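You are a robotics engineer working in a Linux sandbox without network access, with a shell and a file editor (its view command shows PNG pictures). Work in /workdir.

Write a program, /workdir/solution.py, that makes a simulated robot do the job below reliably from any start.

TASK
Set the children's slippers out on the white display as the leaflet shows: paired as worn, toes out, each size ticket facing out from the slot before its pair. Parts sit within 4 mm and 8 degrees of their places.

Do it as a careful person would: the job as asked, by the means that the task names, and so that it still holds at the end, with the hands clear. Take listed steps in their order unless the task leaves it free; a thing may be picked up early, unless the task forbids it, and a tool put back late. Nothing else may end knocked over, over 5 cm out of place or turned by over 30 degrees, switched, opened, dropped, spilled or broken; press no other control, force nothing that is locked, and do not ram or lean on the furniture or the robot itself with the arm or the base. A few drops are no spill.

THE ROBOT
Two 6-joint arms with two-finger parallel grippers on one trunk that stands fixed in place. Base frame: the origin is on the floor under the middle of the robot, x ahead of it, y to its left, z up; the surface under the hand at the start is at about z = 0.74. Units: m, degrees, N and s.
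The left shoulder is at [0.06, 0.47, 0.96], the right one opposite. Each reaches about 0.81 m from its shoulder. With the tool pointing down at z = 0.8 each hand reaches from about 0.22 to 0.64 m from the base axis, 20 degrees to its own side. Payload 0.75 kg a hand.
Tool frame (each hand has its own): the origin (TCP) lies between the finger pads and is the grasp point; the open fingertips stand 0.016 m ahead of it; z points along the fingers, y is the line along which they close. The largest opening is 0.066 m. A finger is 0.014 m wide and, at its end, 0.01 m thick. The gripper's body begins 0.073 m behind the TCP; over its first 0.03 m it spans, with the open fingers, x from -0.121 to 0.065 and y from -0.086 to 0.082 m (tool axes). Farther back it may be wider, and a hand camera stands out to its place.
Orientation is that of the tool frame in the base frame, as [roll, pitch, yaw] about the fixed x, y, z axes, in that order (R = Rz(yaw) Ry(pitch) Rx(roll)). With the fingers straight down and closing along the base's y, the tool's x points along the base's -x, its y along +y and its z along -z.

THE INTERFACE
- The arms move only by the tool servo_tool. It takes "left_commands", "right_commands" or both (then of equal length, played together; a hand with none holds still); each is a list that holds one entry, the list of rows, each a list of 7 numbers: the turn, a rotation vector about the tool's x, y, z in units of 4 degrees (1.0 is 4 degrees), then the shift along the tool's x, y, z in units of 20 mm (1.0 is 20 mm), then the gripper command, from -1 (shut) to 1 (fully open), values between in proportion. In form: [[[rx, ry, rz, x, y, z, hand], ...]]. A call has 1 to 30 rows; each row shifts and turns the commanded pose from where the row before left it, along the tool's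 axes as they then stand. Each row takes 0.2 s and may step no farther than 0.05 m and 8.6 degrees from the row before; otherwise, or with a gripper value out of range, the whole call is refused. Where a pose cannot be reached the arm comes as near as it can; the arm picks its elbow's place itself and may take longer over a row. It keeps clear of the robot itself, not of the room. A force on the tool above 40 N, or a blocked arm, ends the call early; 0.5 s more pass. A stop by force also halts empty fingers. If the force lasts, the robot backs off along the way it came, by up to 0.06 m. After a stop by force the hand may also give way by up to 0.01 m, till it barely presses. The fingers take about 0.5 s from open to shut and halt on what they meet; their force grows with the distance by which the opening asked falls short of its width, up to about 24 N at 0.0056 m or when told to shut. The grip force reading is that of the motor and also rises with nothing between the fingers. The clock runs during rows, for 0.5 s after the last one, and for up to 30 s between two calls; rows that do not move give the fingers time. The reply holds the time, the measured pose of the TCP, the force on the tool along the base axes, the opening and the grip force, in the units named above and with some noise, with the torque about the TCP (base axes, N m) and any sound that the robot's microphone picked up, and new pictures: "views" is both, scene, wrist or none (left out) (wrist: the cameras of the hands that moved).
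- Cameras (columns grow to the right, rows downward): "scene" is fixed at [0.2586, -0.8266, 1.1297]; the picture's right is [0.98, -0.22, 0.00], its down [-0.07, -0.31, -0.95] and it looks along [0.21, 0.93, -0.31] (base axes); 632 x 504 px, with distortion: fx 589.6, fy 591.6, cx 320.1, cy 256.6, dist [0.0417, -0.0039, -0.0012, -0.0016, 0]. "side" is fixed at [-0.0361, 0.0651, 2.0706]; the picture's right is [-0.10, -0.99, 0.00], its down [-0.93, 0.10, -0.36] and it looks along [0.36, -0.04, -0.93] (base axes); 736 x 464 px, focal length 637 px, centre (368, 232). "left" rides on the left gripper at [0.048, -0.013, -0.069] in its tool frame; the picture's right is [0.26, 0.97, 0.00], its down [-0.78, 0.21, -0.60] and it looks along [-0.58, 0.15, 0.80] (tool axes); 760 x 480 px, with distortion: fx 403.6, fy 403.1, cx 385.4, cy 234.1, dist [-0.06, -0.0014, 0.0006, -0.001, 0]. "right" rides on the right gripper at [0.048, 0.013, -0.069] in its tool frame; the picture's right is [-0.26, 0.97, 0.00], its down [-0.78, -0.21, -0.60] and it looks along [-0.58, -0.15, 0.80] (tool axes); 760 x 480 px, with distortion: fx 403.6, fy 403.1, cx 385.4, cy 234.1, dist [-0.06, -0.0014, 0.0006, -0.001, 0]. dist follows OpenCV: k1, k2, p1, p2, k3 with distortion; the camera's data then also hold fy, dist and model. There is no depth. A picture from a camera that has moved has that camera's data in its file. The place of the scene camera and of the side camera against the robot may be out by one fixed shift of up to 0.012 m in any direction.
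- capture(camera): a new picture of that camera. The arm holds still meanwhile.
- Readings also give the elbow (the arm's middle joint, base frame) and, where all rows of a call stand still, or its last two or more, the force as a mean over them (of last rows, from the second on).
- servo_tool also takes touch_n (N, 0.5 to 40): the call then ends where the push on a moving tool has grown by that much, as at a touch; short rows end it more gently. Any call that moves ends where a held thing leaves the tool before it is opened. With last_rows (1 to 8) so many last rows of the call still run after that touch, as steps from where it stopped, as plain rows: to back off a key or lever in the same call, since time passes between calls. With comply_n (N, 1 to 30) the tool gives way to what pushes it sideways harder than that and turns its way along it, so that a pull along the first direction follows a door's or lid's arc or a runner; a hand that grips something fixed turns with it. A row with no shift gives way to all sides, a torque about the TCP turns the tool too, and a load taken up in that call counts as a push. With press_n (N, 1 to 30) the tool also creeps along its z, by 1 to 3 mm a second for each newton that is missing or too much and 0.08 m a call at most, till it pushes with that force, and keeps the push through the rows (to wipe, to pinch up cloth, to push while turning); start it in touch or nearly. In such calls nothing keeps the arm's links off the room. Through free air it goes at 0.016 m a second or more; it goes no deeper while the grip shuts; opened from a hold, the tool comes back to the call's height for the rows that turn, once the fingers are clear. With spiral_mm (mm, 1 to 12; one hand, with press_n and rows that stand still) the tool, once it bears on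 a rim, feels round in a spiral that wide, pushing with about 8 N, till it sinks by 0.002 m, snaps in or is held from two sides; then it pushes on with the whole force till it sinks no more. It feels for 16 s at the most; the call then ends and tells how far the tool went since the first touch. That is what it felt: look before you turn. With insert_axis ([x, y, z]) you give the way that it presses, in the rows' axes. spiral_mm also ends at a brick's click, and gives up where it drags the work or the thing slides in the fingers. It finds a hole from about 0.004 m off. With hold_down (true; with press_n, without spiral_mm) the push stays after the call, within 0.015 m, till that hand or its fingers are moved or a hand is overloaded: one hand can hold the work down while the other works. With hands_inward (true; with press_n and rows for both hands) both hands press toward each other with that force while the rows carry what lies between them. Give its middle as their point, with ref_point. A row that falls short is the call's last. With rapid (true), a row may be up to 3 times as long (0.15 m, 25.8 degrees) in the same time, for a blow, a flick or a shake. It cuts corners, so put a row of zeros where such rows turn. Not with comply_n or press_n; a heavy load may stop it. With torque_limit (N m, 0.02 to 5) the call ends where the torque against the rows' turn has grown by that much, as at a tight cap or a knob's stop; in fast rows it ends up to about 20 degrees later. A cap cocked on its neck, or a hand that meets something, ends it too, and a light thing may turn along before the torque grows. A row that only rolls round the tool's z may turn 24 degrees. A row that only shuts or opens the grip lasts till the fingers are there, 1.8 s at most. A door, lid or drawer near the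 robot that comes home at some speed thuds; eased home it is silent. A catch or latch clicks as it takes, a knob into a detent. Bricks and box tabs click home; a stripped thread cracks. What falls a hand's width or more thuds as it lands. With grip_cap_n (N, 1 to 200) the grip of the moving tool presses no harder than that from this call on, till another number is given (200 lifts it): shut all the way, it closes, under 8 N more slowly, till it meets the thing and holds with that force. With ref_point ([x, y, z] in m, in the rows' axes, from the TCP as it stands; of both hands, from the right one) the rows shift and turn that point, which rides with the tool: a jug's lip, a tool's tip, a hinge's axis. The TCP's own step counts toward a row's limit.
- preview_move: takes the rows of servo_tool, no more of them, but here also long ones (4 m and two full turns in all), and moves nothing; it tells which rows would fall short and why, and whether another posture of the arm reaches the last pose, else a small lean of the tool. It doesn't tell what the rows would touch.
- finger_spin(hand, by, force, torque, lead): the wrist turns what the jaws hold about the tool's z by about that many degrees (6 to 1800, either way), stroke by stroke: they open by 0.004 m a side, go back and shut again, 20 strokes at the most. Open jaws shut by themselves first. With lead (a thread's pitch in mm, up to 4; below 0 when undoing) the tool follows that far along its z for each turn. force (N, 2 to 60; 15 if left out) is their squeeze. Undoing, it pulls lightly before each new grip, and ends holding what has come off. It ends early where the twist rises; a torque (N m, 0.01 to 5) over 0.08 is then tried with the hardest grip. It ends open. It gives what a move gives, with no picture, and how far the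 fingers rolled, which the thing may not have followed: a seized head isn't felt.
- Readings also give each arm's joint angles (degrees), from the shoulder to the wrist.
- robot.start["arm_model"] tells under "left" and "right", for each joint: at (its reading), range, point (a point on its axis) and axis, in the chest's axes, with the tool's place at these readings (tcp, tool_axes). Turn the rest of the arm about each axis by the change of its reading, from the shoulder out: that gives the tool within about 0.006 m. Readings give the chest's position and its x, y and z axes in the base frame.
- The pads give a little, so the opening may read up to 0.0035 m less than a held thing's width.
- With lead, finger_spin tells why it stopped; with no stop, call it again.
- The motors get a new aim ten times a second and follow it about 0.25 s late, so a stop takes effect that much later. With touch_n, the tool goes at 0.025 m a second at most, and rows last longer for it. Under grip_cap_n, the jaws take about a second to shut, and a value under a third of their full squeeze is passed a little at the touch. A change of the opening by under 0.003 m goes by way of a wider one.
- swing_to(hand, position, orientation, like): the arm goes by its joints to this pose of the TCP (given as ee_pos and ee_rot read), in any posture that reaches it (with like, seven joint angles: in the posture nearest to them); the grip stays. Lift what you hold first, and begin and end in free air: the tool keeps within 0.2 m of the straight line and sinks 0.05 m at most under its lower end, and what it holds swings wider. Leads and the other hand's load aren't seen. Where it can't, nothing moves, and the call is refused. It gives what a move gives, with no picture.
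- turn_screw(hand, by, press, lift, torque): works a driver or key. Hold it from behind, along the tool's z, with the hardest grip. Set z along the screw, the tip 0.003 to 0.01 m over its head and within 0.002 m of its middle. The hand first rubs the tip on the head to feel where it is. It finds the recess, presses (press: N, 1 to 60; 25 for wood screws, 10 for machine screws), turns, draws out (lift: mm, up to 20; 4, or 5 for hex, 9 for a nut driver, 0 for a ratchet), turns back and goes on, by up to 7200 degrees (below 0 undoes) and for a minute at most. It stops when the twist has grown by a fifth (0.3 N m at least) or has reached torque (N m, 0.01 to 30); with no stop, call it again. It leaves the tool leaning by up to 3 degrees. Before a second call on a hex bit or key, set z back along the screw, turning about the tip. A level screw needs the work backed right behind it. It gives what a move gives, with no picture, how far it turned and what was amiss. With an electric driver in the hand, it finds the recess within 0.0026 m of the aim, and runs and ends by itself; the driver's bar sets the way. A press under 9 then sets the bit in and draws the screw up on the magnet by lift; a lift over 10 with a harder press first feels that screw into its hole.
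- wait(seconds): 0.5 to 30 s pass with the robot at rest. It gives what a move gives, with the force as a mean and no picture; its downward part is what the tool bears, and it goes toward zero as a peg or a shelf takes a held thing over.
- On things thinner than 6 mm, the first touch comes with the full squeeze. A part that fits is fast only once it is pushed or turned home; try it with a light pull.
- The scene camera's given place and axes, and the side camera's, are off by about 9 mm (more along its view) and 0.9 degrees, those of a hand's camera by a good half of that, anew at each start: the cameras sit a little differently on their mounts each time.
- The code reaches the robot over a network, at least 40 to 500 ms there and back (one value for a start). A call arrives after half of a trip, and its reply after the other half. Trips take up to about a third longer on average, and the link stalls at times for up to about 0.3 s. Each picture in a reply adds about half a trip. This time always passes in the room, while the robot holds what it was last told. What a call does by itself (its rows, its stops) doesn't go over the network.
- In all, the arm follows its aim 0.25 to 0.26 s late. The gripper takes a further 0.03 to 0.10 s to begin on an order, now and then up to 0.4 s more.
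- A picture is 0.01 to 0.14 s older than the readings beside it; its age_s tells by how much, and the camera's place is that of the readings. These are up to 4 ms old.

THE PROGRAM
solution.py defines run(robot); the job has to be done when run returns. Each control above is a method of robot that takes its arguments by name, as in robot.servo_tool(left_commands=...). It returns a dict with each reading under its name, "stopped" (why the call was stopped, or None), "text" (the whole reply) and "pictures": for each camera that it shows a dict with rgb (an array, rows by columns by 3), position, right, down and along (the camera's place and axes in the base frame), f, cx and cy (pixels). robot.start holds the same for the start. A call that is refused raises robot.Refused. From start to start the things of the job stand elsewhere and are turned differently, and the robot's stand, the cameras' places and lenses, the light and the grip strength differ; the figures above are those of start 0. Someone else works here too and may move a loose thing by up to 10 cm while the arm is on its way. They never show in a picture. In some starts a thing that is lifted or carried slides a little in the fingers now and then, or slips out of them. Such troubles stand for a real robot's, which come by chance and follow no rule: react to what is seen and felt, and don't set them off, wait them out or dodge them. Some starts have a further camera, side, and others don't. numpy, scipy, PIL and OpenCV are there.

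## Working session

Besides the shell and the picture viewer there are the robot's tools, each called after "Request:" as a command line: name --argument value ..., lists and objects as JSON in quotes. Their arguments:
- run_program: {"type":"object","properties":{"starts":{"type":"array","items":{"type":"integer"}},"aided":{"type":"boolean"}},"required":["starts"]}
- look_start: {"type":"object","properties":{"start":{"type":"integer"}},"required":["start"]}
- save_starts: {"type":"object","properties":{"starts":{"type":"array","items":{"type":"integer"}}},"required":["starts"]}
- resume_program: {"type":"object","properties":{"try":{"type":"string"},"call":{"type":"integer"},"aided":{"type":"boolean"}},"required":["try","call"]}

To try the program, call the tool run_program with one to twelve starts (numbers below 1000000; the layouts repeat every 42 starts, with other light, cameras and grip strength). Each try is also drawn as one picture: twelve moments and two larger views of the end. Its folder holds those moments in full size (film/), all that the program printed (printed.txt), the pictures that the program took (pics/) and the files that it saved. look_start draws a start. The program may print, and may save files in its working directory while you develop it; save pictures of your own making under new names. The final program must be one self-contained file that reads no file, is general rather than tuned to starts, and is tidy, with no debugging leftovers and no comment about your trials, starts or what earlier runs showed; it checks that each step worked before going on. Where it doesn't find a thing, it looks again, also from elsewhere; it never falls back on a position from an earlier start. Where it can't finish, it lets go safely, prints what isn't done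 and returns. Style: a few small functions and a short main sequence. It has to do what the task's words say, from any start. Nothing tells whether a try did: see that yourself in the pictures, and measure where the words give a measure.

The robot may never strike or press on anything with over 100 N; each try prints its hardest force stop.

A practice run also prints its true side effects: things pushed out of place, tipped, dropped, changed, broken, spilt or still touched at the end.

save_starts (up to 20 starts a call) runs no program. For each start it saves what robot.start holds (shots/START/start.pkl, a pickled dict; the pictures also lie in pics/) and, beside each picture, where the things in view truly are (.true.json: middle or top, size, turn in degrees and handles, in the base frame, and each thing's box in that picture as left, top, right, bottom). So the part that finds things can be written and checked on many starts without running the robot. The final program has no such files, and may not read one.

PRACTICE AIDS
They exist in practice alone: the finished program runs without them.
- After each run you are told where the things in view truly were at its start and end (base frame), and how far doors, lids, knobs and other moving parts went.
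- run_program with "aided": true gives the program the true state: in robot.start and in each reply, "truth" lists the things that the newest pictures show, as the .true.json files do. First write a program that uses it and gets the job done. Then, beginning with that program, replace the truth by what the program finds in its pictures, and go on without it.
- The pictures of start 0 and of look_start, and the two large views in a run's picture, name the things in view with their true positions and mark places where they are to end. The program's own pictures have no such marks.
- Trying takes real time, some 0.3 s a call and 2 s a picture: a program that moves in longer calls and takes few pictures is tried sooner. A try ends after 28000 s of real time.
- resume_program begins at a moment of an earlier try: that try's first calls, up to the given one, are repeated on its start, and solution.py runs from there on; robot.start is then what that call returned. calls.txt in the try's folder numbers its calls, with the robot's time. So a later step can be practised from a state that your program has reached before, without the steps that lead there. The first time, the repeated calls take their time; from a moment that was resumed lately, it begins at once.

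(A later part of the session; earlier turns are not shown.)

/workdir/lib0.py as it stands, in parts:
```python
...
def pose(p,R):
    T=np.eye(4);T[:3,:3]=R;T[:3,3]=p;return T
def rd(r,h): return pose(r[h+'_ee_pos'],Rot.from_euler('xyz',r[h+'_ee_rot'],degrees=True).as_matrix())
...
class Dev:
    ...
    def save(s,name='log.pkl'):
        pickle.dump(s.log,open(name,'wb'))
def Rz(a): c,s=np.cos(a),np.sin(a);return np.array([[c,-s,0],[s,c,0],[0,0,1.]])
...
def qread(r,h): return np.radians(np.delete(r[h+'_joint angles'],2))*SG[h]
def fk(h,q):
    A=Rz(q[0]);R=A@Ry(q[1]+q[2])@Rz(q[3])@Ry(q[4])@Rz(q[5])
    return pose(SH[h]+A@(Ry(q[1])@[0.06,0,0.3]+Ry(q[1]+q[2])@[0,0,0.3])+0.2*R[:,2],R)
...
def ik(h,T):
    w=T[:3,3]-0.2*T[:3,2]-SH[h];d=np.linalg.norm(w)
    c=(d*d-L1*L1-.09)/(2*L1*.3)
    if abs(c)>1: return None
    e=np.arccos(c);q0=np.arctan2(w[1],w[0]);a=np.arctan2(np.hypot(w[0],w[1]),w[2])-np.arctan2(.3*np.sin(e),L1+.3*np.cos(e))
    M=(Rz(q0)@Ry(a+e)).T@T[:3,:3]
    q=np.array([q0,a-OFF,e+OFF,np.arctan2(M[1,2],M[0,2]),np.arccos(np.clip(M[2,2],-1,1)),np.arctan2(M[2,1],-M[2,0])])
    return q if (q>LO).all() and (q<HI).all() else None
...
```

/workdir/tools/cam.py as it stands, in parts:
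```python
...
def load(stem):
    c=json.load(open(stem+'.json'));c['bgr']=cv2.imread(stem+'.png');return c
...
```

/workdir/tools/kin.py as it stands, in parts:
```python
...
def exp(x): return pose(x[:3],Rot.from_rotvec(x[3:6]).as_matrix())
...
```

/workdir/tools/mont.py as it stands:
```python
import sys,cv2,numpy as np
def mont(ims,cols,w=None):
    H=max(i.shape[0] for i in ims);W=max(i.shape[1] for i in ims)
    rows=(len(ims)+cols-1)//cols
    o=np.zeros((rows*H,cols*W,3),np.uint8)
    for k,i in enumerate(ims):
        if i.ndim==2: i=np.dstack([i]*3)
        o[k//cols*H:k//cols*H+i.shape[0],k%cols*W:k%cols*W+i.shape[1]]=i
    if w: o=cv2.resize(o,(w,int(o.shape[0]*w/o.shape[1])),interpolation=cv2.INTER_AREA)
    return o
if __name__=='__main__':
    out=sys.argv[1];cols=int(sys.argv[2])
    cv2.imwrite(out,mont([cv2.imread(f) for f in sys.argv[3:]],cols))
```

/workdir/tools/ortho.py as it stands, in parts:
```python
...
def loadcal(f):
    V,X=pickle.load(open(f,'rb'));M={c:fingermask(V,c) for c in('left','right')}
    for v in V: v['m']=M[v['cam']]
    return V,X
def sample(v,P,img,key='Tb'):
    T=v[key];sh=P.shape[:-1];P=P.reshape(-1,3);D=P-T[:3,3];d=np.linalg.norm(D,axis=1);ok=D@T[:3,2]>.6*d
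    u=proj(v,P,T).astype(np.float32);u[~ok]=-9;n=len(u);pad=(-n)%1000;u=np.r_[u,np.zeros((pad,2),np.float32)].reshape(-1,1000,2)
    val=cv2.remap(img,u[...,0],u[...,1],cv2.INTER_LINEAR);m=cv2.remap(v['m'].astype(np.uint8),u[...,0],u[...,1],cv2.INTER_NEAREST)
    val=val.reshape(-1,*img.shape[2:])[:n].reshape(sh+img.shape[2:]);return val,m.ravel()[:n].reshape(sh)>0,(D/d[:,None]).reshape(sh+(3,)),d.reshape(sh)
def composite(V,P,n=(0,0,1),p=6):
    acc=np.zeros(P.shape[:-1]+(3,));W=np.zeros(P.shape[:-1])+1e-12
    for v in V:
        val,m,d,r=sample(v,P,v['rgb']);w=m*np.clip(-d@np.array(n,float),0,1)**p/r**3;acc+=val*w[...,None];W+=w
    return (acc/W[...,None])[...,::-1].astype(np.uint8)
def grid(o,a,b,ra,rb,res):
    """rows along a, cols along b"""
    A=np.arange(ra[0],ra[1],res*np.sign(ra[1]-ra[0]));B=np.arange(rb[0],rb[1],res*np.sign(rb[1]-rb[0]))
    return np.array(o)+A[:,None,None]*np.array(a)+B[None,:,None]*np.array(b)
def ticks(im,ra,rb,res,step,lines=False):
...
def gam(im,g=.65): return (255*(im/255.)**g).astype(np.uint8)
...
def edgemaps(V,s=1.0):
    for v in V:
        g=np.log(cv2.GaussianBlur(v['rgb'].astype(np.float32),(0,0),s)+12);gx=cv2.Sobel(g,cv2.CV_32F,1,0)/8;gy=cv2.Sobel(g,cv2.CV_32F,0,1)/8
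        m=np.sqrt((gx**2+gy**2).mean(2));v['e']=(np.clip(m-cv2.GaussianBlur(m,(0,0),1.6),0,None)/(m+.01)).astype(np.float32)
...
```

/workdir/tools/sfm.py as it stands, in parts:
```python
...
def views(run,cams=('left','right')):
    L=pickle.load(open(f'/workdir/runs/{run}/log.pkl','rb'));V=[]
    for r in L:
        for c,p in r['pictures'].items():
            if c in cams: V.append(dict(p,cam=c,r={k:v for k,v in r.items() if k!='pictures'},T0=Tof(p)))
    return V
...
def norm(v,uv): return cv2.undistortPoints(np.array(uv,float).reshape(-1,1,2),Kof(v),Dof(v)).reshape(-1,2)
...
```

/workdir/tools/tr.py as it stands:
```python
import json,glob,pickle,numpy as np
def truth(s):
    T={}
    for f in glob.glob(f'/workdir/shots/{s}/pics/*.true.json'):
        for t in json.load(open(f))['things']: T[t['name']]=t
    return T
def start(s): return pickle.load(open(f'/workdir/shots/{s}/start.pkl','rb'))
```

Request:
run_program --starts '[0]'

```text
start 0: the program ran to its end; ended at 101 s after 56 calls; force stops 0; side effects: none; picture: runs/008_start0/film.png
truly, at the start (base frame, m): small right-foot pink mule middle [0.387, 0.242, 0.765], turned -95.0 degrees; small left-foot pink mule middle [0.388, -0.049, 0.765], turned 96.0 degrees; pink size ticket middle [0.597, -0.337, 0.767], turned -90.0 degrees; small right-foot purple rabbit slipper middle [0.388, -0.242, 0.768], turned 85.0 degrees; small left-foot purple rabbit slipper middle [0.387, 0.049, 0.768], turned -86.0 degrees; purple size ticket middle [0.525, -0.338, 0.767], turned -90.0 degrees; small right-foot black cat slipper middle [0.388, -0.146, 0.769], turned -93.0 degrees; small left-foot black cat slipper middle [0.387, 0.339, 0.77], turned 94.0 degrees; black size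 ticket middle [0.633, -0.337, 0.767], turned -90.0 degrees; small right-foot grey bear slipper middle [0.387, 0.146, 0.773], turned 88.0 degrees; small left-foot grey bear slipper middle [0.388, -0.339, 0.773], turned -88.0 degrees; grey size ticket middle [0.561, -0.338, 0.767], turned -90.0 degrees; long carton tray middle [0.387, 0.0, 0.753], turned -90.0 degrees; ticket holder middle [0.579, -0.338, 0.75], turned -90.0 degrees
truly, at the end (base frame, m): small right-foot pink mule middle [0.387, 0.242, 0.765], turned -95.0 degrees; small left-foot pink mule middle [0.388, -0.049, 0.765], turned 96.0 degrees; pink size ticket middle [0.597, -0.337, 0.767], turned -90.0 degrees; small right-foot purple rabbit slipper middle [0.388, -0.242, 0.768], turned 85.0 degrees; small left-foot purple rabbit slipper middle [0.387, 0.049, 0.768], turned -86.0 degrees; purple size ticket middle [0.525, -0.338, 0.767], turned -90.0 degrees; small right-foot black cat slipper middle [0.388, -0.146, 0.769], turned -93.0 degrees; small left-foot black cat slipper middle [0.387, 0.339, 0.77], turned 94.0 degrees; black size ticket middle [0.633, -0.337, 0.767], turned -90.0 degrees; small right-foot grey bear slipper middle [0.387, 0.146, 0.773], turned 88.0 degrees; small left-foot grey bear slipper middle [0.388, -0.339, 0.773], turned -88.0 degrees; grey size ticket middle [0.561, -0.338, 0.767], turned -90.0 degrees; ticket holder middle [0.579, -0.338, 0.75], turned -90.0 degrees; red-dot baby slipper middle [0.36, 0.475, 0.756], turned -87.0 degrees; long carton tray middle [0.387, 0.0, 0.753], turned -90.0 degrees; pink gift box right inner wall middle [0.403, 0.559, 0.741], turned to 0.0 degrees (shut 90.0, open 0.0)
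truly, parts that move: pink gift box right inner wall turns from 90 (shut) to 0 (open) degrees: 0 at the start, 0 to 0 on the way, 0 at the end; pink gift box right front ear turns from 90 (shut) to 0 (open) degrees: -0 at the start, -0 to -0 on the way, -0 at the end
off  (array([ -5.2,   2. , -23.1]), array([ 0.1,  2.2, -0.2]))
off  (array([-17.6,  -8.2,  -4.6]), array([-0.4,  2. ,  0.4]))
```

```bash
cd /workdir; python3 - <<'E'
import sys;sys.path.insert(0,'tools')
from ortho import *
from kin import *
from sfm import views
V,X=loadcal('cal_007.pkl');c,n,a,b=pickle.load(open('leaf.pkl','rb'))
v0=[v for v in V if v['cam']=='right'][0];h='right';off=np.radians([0.85,0.18,-0.4,-0.81,-0.16,2.33])
W=[v for v in views('008_start0') if v['r']['tag']=='leaf']
ra,rb=(.012,-.04),(.03,.166);res=.00008;G=grid(c,b,a,ra,rb,res);ims=[]
for v in W:
    v['Tb']=fk(h,ik(h,rd(v['r'],h))+off)@v0['mount'];v['m']=v0['m']
    val,m,_,d=sample(v,G,v['rgb']);ims.append((val,m,d))
ref=cv2.cvtColor(ims[0][0],cv2.COLOR_RGB2GRAY).astype(np.float32);acc=np.zeros(G.shape);ws=np.zeros(G.shape[:2])+1e-9
for val,m,d in ims:
    H=np.eye(3,dtype=np.float32);g=cv2.cvtColor(val,cv2.COLOR_RGB2GRAY).astype(np.float32)
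    try:
        cc,H=cv2.findTransformECC(ref,g,H,cv2.MOTION_HOMOGRAPHY,(3,60,1e-6),m.astype(np.uint8),15)
    except Exception as e: print('x');continue
    print(round(cc,3),H[:2,2].round(1),end=';')
    if cc<.93: continue
    f=lambda x:cv2.warpPerspective(x.astype(np.float32),H,G.shape[1::-1],flags=cv2.WARP_INVERSE_MAP|cv2.INTER_CUBIC)
    w=f(cv2.GaussianBlur(cv2.erode(m.astype(np.float32),np.ones((41,41))),(0,0),10)/d**4).clip(0);acc+=f(val)*w[...,None];ws+=w
im=(acc/ws[...,None])[...,::-1];np.save('leaf.npy',im)
sh=im+1.2*(im-cv2.GaussianBlur(im,(0,0),5))
cv2.imwrite('v/a.png',gam((sh*1.6).clip(0,255),.8))
E
```

```text
Traceback (most recent call last):
  File "<stdin>", line 10, in <module>
TypeError: unsupported operand type(s) for +: 'NoneType' and 'float'
```

View /workdir/v/a.png

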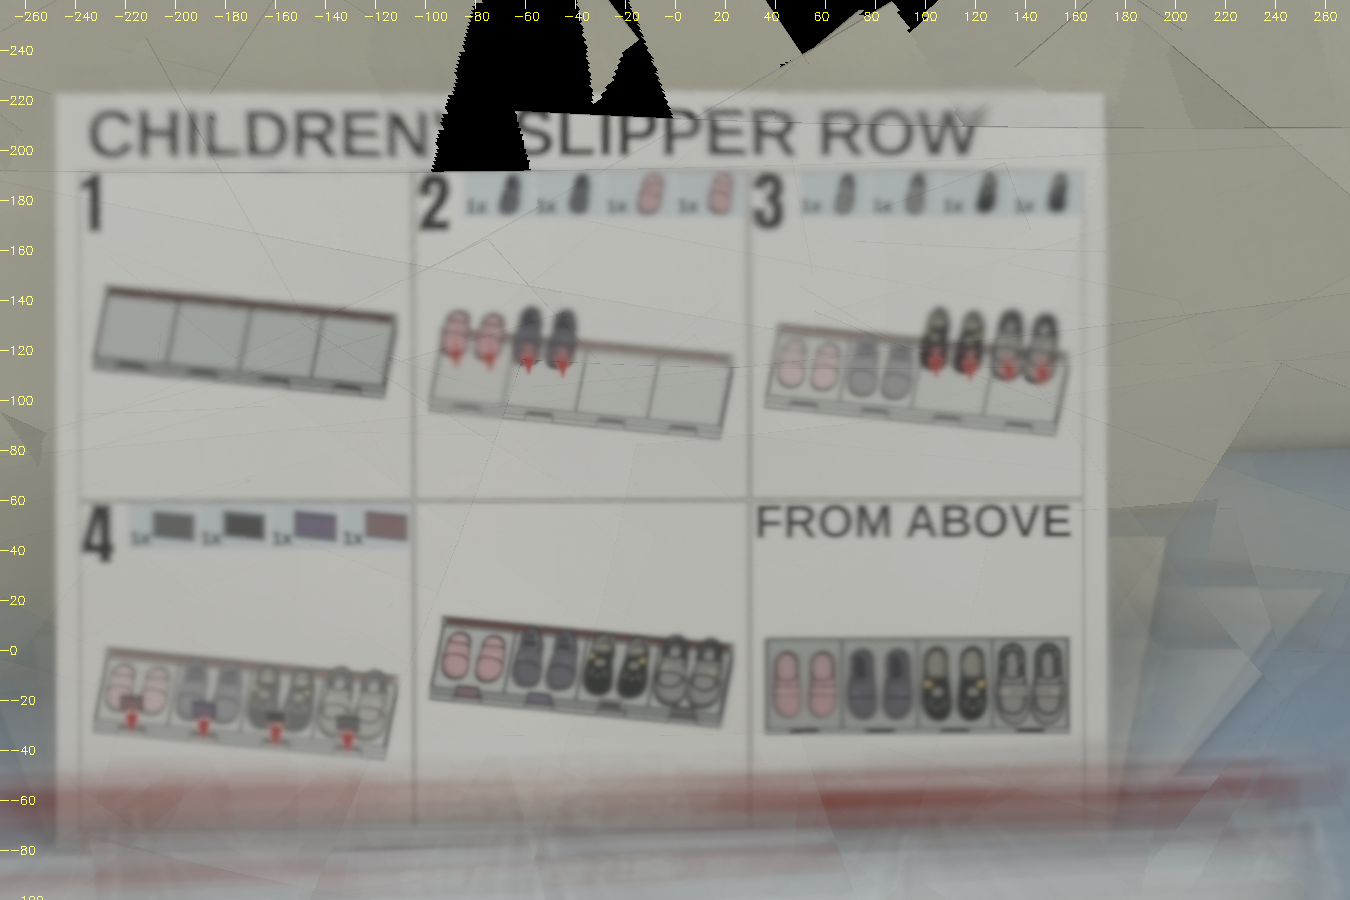

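```bash
cd /workdir; python3 - <<'E'
import sys;sys.path.insert(0,'tools')
from ortho import *
from kin import *
from sfm import views
V,X=loadcal('cal_007.pkl');c,n,a,b=pickle.load(open('leaf.pkl','rb'))
v0=[v for v in V if v['cam']=='right'][0];h='right';off=np.radians([0.85,0.18,-0.4,-0.81,-0.16,2.33])
W=[v for v in views('008_start0') if v['r']['tag']=='leaf']
ra,rb=(.012,-.04),(.03,.166);res=.00008;G=grid(c,b,a,ra,rb,res);ims=[]
for v in W:
    v['Tb']=fk(h,qread(v['r'],h)+off)@v0['mount'];v['m']=v0['m']
    val,m,_,d=sample(v,G,v['rgb']);ims.append((val,m,d))
ref=cv2.cvtColor(ims[0][0],cv2.COLOR_RGB2GRAY).astype(np.float32);acc=np.zeros(G.shape);ws=np.zeros(G.shape[:2])+1e-9
for val,m,d in ims:
    H=np.eye(3,dtype=np.float32);g=cv2.cvtColor(val,cv2.COLOR_RGB2GRAY).astype(np.float32)
    try:
        cc,H=cv2.findTransformECC(ref,g,H,cv2.MOTION_HOMOGRAPHY,(3,60,1e-6),m.astype(np.uint8),15)
    except Exception as e: print('x');continue
    print(round(cc,3),H[:2,2].round(1),end=';')
    if cc<.93: continue
    f=lambda x:cv2.warpPerspective(x.astype(np.float32),H,G.shape[1::-1],flags=cv2.WARP_INVERSE_MAP|cv2.INTER_CUBIC)
    w=f(cv2.GaussianBlur(cv2.erode(m.astype(np.float32),np.ones((41,41))),(0,0),10)/d**4).clip(0);acc+=f(val)*w[...,None];ws+=w
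im=(acc/ws[...,None])[...,::-1];np.save('leaf.npy',im)
sh=im+1.2*(im-cv2.GaussianBlur(im,(0,0),5))
cv2.imwrite('v/a.png',gam((sh*1.6).clip(0,255),.8))
E
```

```text
1.0 [-0.  0.];0.999 [-21.1  -5.7];0.997 [-17.8  -0.3];0.993 [-16.3   2.2];0.992 [-18.   -9.3];0.996 [-14.4  -0.6];0.978 [ 2.3 -0.7];0.979 [6.5 5.5];0.968 [-24.   -9.1];0.98 [-22.7  -5.6];0.981 [-15.4  11.2];0.98 [-20.9 -10.5];0.98 [ -4.8 -11.2];0.981 [ 5.6 -6. ];0.987 [ -1.8 -16.5];
```

View /workdir/v/a.png

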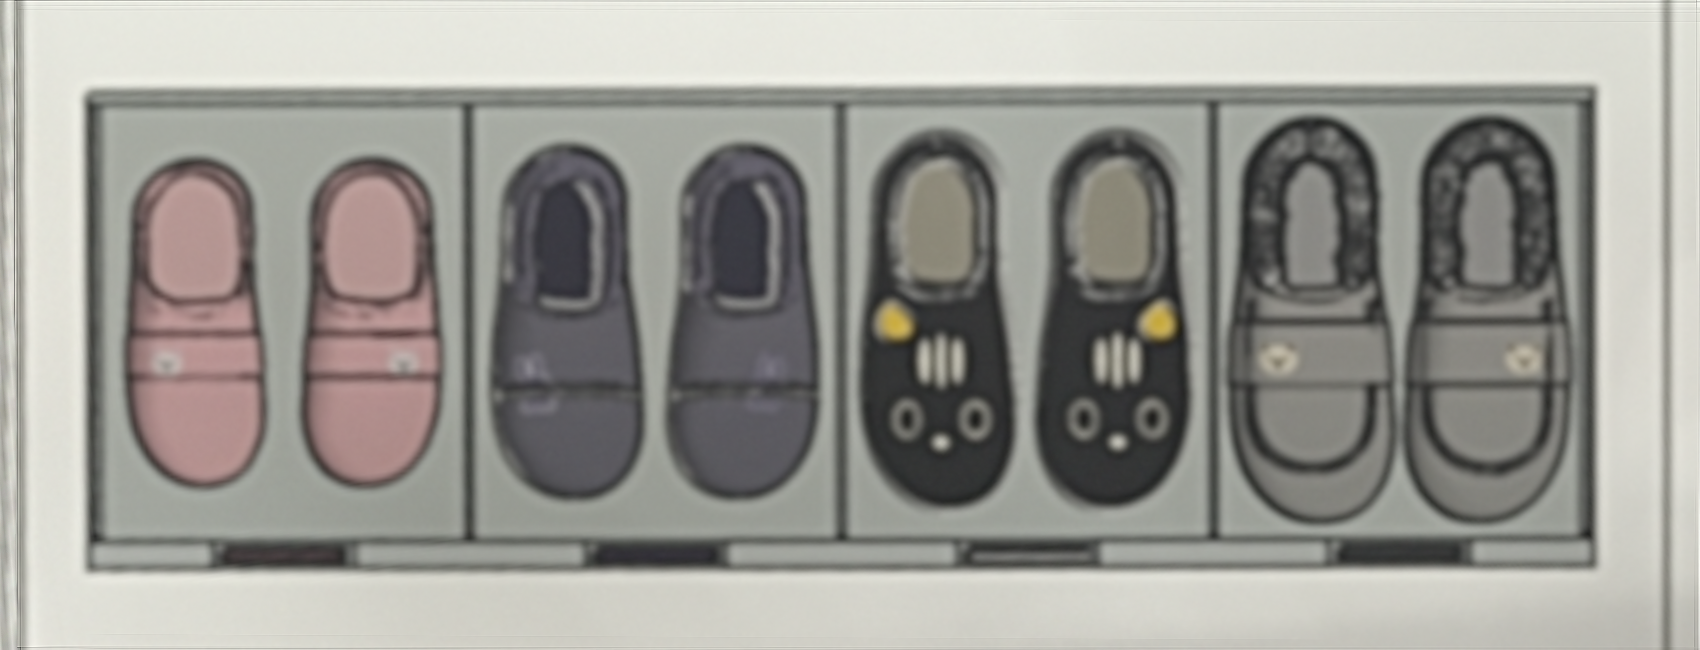

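```bash
cd /workdir
python3 - <<'E'
import sys;sys.path.insert(0,'tools')
from ortho import *
from kin import exp,pose,Rz
from tr import truth
from scipy.optimize import minimize
V,X=loadcal('cal_007.pkl');edgemaps(V,1.0)
def rect(a,b,z): 
    C=np.array([[s*a,t*b,z] for s,t in((1,1),(1,-1),(-1,-1),(-1,1),(1,1))]);return np.concatenate([np.linspace(p,q,40) for p,q in zip(C,C[1:])])
for v in V: v['es']=cv2.GaussianBlur(v['e'],(0,0),1.2)
def f(x):
    T=pose([.3875,0,.766],np.eye(3))@exp(x[:6]*[1e-3,1e-3,1e-3,.002,.005,.002]);P=np.r_[rect(.0975+x[6]*1e-3,.4+x[7]*1e-3,0),rect(.0975-.004+x[8]*1e-3,.396+x[9]*1e-3,0)]@T[:3,:3].T+T[:3,3]
    s=0
    for v in V[::2]:
        val,m,_,_=sample(v,P,v['es']);s+=(val*m).sum()
    return -s
r=minimize(f,np.r_[-3.5,2,0,0,0,5.8,0,0,0,0],method='Powell',options=dict(xtol=.02,ftol=1e-4));print(r.x.round(2))
T=pose([.3875,0,.766],np.eye(3))@exp(r.x[:6]*[1e-3,1e-3,1e-3,.002,.005,.002])@pose([-.3875,0,-.766],np.eye(3))
for v in V:
    v['Tb']=np.linalg.inv(T)@v['Tb'];del v['e'],v['es'],v['m']
pickle.dump((V,(X-T[:3,3])@T[:3,:3]),open('true_007.pkl','wb'));np.save('T007.npy',T)
E
cat > tools/hull.py <<'E'
from ortho import *
from kin import pose,Rz
from tr import truth
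KINDS=['pink','purple','black','grey']
def frames(s=0):
    F={}
    for n,t in truth(s).items():
        if 'foot' in n:
            w=n.split();c=t['centre'];F[w[2],w[1][0].upper()]=pose([c[0],c[1],.744],Rz(np.radians(t['yaw']-90)))
    return F
def bgmask(v):
    g=cv2.GaussianBlur(v['rgb'].astype(np.float32),(0,0),.6)+2;r,gr,b=g[...,0],g[...,1],g[...,2]
    return (((r-b>.45*r)&(gr>.62*r)&(gr<.9*r)&(r>16)&(r<125))|((b-r>.3*b)&(gr>1.18*r)&(b>40))).astype(np.float32)
if __name__=='__main__':
    V,X=loadcal('true_007.pkl');F=frames();H={}
    for v in V: v['bg']=bgmask(v)
    g=np.stack(np.meshgrid(np.arange(-92,93),np.arange(-40,41),np.arange(0,66),indexing='ij'),-1)*1e-3
    for k,T in F.items():
        P=g.reshape(-1,3)@T[:3,:3].T+T[:3,3];cnt=np.zeros(len(P))
        for v in V:
            D=T[:3,3]-v['Tb'][:3,3]
            if np.linalg.norm(D)>.33 or D@v['Tb'][:3,2]<.6*np.linalg.norm(D): continue
            a=np.nonzero(cnt<3)[0];val,m,d,_=sample(v,P[a],v['bg'])
            top=P[a]-d*((P[a][:,2]-.768)/d[:,2])[:,None];free=(P[a][:,2]>.768)|((abs(top[:,0]-.3875)<.092)&(abs(top[:,1])<.394))
            cnt[a]+=(val>.5)*m*free
        H[k]=(cnt<2).reshape(g.shape[:3])
    pickle.dump(H,open('hull.pkl','wb'))
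E
time python3 tools/hull.py; python3 - <<'E'
import sys;sys.path.insert(0,'tools')
from hull import *
H=pickle.load(open('hull.pkl','rb'));rows=[]
for k in KINDS:
    row=[]
    for s in 'RL':
        h=H[k,s];z=(h*np.arange(66)).max(2);t=cv2.applyColorMap((z*4).clip(0,255).astype(np.uint8).T[::-1].copy(),cv2.COLORMAP_TURBO)
        side=np.dstack([(h.sum(1).T[::-1]*3).astype(np.uint8)]*3)
        row.append(cv2.resize(np.r_[t,side],None,fx=3,fy=3,interpolation=cv2.INTER_NEAREST))
    h=H[k,'R'];row.append(cv2.resize(mont([(h[92+x].T[::-1]*255).astype(np.uint8) for x in(-50,-30,-10,10,30,50)],3),None,fx=3,fy=3,interpolation=cv2.INTER_NEAREST))
    rows.append(np.concatenate([np.pad(r,((0,441-r.shape[0]),(0,0),(0,0))) for r in row],1))
cv2.imwrite('v/a.png',mont(rows,1))
E
```

```text
[-3.09  2.28 -0.54 -0.79 -0.15  5.85 -0.11 -0.26  0.17  0.04]
real	1m17.120s
user	1m55.888s
sys	0m4.067s
```

View /workdir/v/a.png

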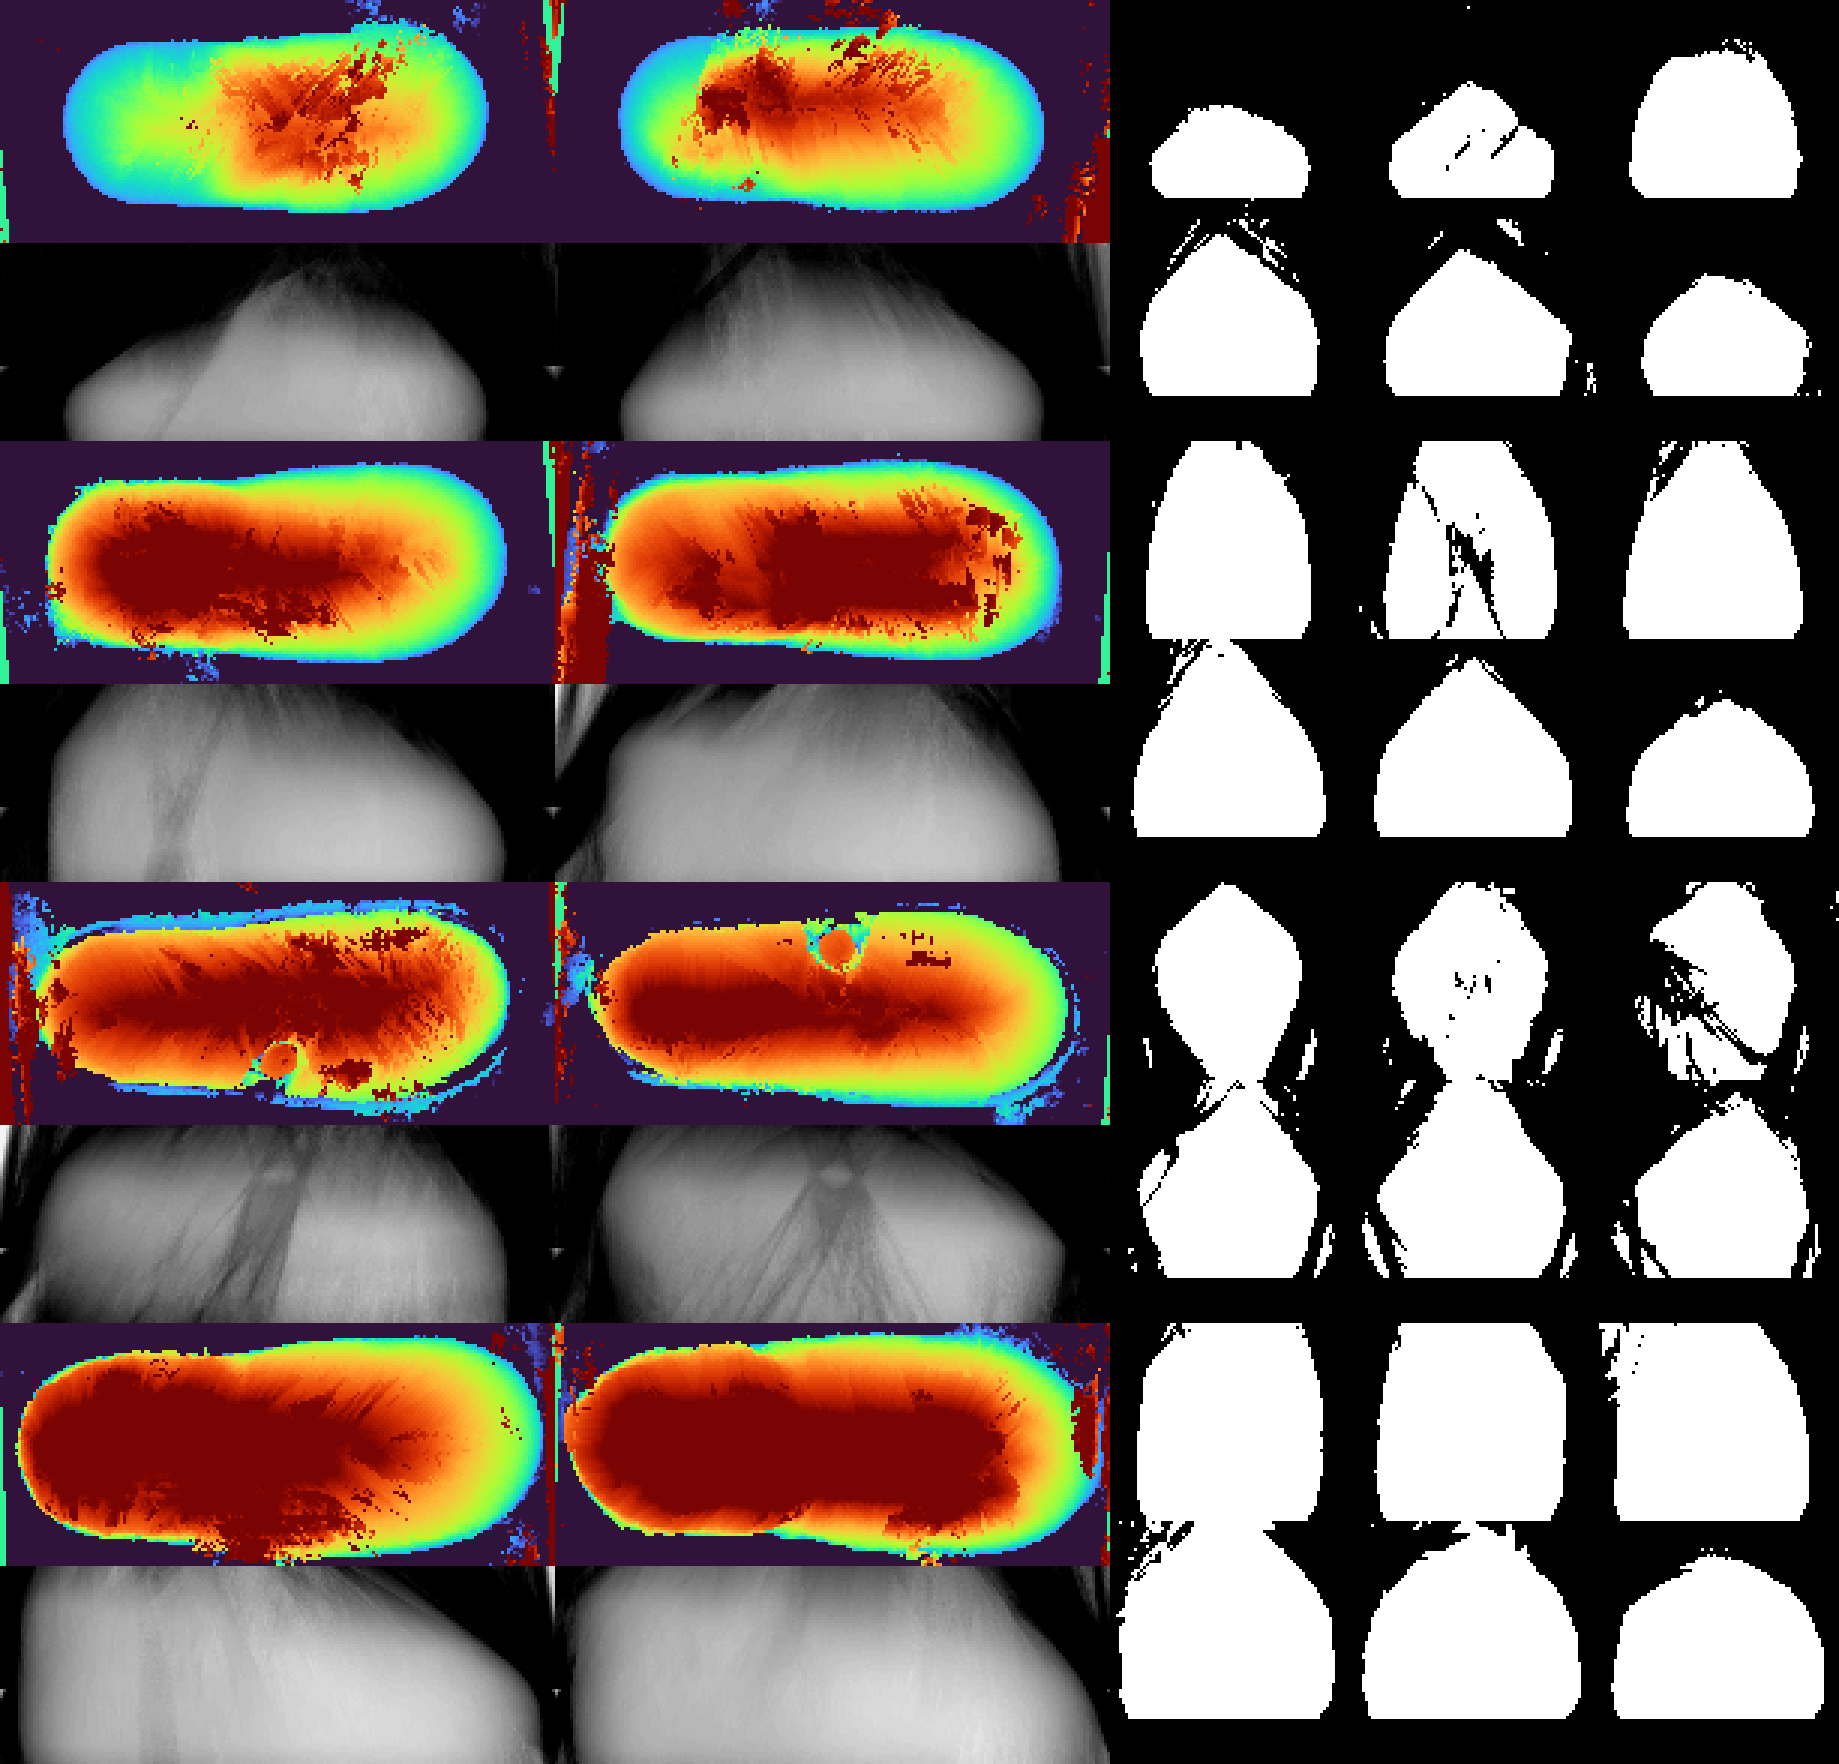

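```bash
cd /workdir; cat > tools/mvs.py <<'E'
from hull import *
V,X=loadcal('true_007.pkl');F=frames();out={}
for v in V:
    g=np.log(cv2.cvtColor(v['rgb'],cv2.COLOR_RGB2GRAY).astype(np.float32)+10);v['g']=cv2.GaussianBlur(g,(0,0),.7)
xy=np.stack(np.meshgrid(np.arange(-92,92.1,.5),np.arange(-40,40.1,.5),indexing='ij'),-1)*1e-3
B=lambda a,s:cv2.GaussianBlur(a,(0,0),s)
for k,T in F.items():
    W=[]
    for v in V:
        D=T[:3,3]+[0,0,.03]-v['Tb'][:3,3];d=np.linalg.norm(D)
        if d<.30 and D@v['Tb'][:3,2]>.68*d and -D[2]/d>.55: W.append((v,D/d))
    pairs=[(i,j) for i in range(len(W)) for j in range(i) if np.cos(.6)<W[i][1]@W[j][1]<np.cos(.12)]
    S=[];C=[]
    for z in np.arange(0,64)*1e-3:
        P=np.dstack([xy,np.full(xy.shape[:2],z)])@T[:3,:3].T+T[:3,3];I=[]
        for v,_ in W:
            val,m,_,_=sample(v,P,v['g']);a=val-B(val,4);I.append((a/np.sqrt(B(a*a,4)+.012**2)*m,m))
        n=sum(I[i][1]&I[j][1] for i,j in pairs);S.append(B((sum(I[i][0]*I[j][0] for i,j in pairs)/(n+3)).astype(np.float32),3))
    S=np.array(S);z=S.argmax(0);P=np.dstack([xy,z*1e-3])@T[:3,:3].T+T[:3,3]
    out[k]=(S.astype(np.float16),composite([w[0] for w in W],P,p=10));print(k,len(W),len(pairs))
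pickle.dump(out,open('mvs.pkl','wb'))
E
time python3 tools/mvs.py; python3 - <<'E'
import sys;sys.path.insert(0,'tools')
from hull import *
M=pickle.load(open('mvs.pkl','rb'));rows=[]
for k in KINDS:
    S=M[k,'R'][0].astype(np.float32)+M[k,'L'][0][:,:,::-1];z=S.argmax(0)
    f=lambda a:cv2.resize(np.ascontiguousarray(a.swapaxes(0,1)[::-1]),None,fx=1.5,fy=1.5,interpolation=cv2.INTER_NEAREST)
    t=ticks(f(cv2.applyColorMap((z*4).astype(np.uint8),cv2.COLORMAP_TURBO)),(.04,-.04),(-.092,.092),1/3000,.02)
    g=lambda a:np.dstack([(a[::-1]*255).clip(0,255).astype(np.uint8)]*3)
    side=ticks(cv2.resize(g(S[:,:,74:87].mean(2)),None,fx=1.5,fy=3),(.0635,-.0005),(-.092,.092),1/3000,.01)
    secs=[ticks(cv2.resize(g(S[:,184+2*x-6:184+2*x+7].mean(1)),None,fx=1.5,fy=3),(.0635,-.0005),(-.04,.04),1/3000,.02) for x in(-50,-35,-20,0,20,45)]
    rows.append(np.concatenate([mont([t,side],1)[:440],mont([gam(f(M[k,'R'][1]))],1) if 0 else np.pad(gam(f(M[k,'R'][1])),((0,198),(0,0),(0,0))),np.pad(mont(secs,3),((0,56),(0,0),(0,0)))],1))
cv2.imwrite('v/a.png',mont(rows,1))
E
```

```text
('pink', 'R') 40 282
('pink', 'L') 30 176
('purple', 'R') 37 282
('purple', 'L') 30 190
('black', 'R') 33 221
('black', 'L') 32 178
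('grey', 'R') 36 265
('grey', 'L') 32 234
real	3m53.971s
user	3m50.111s
sys	0m0.923s
```

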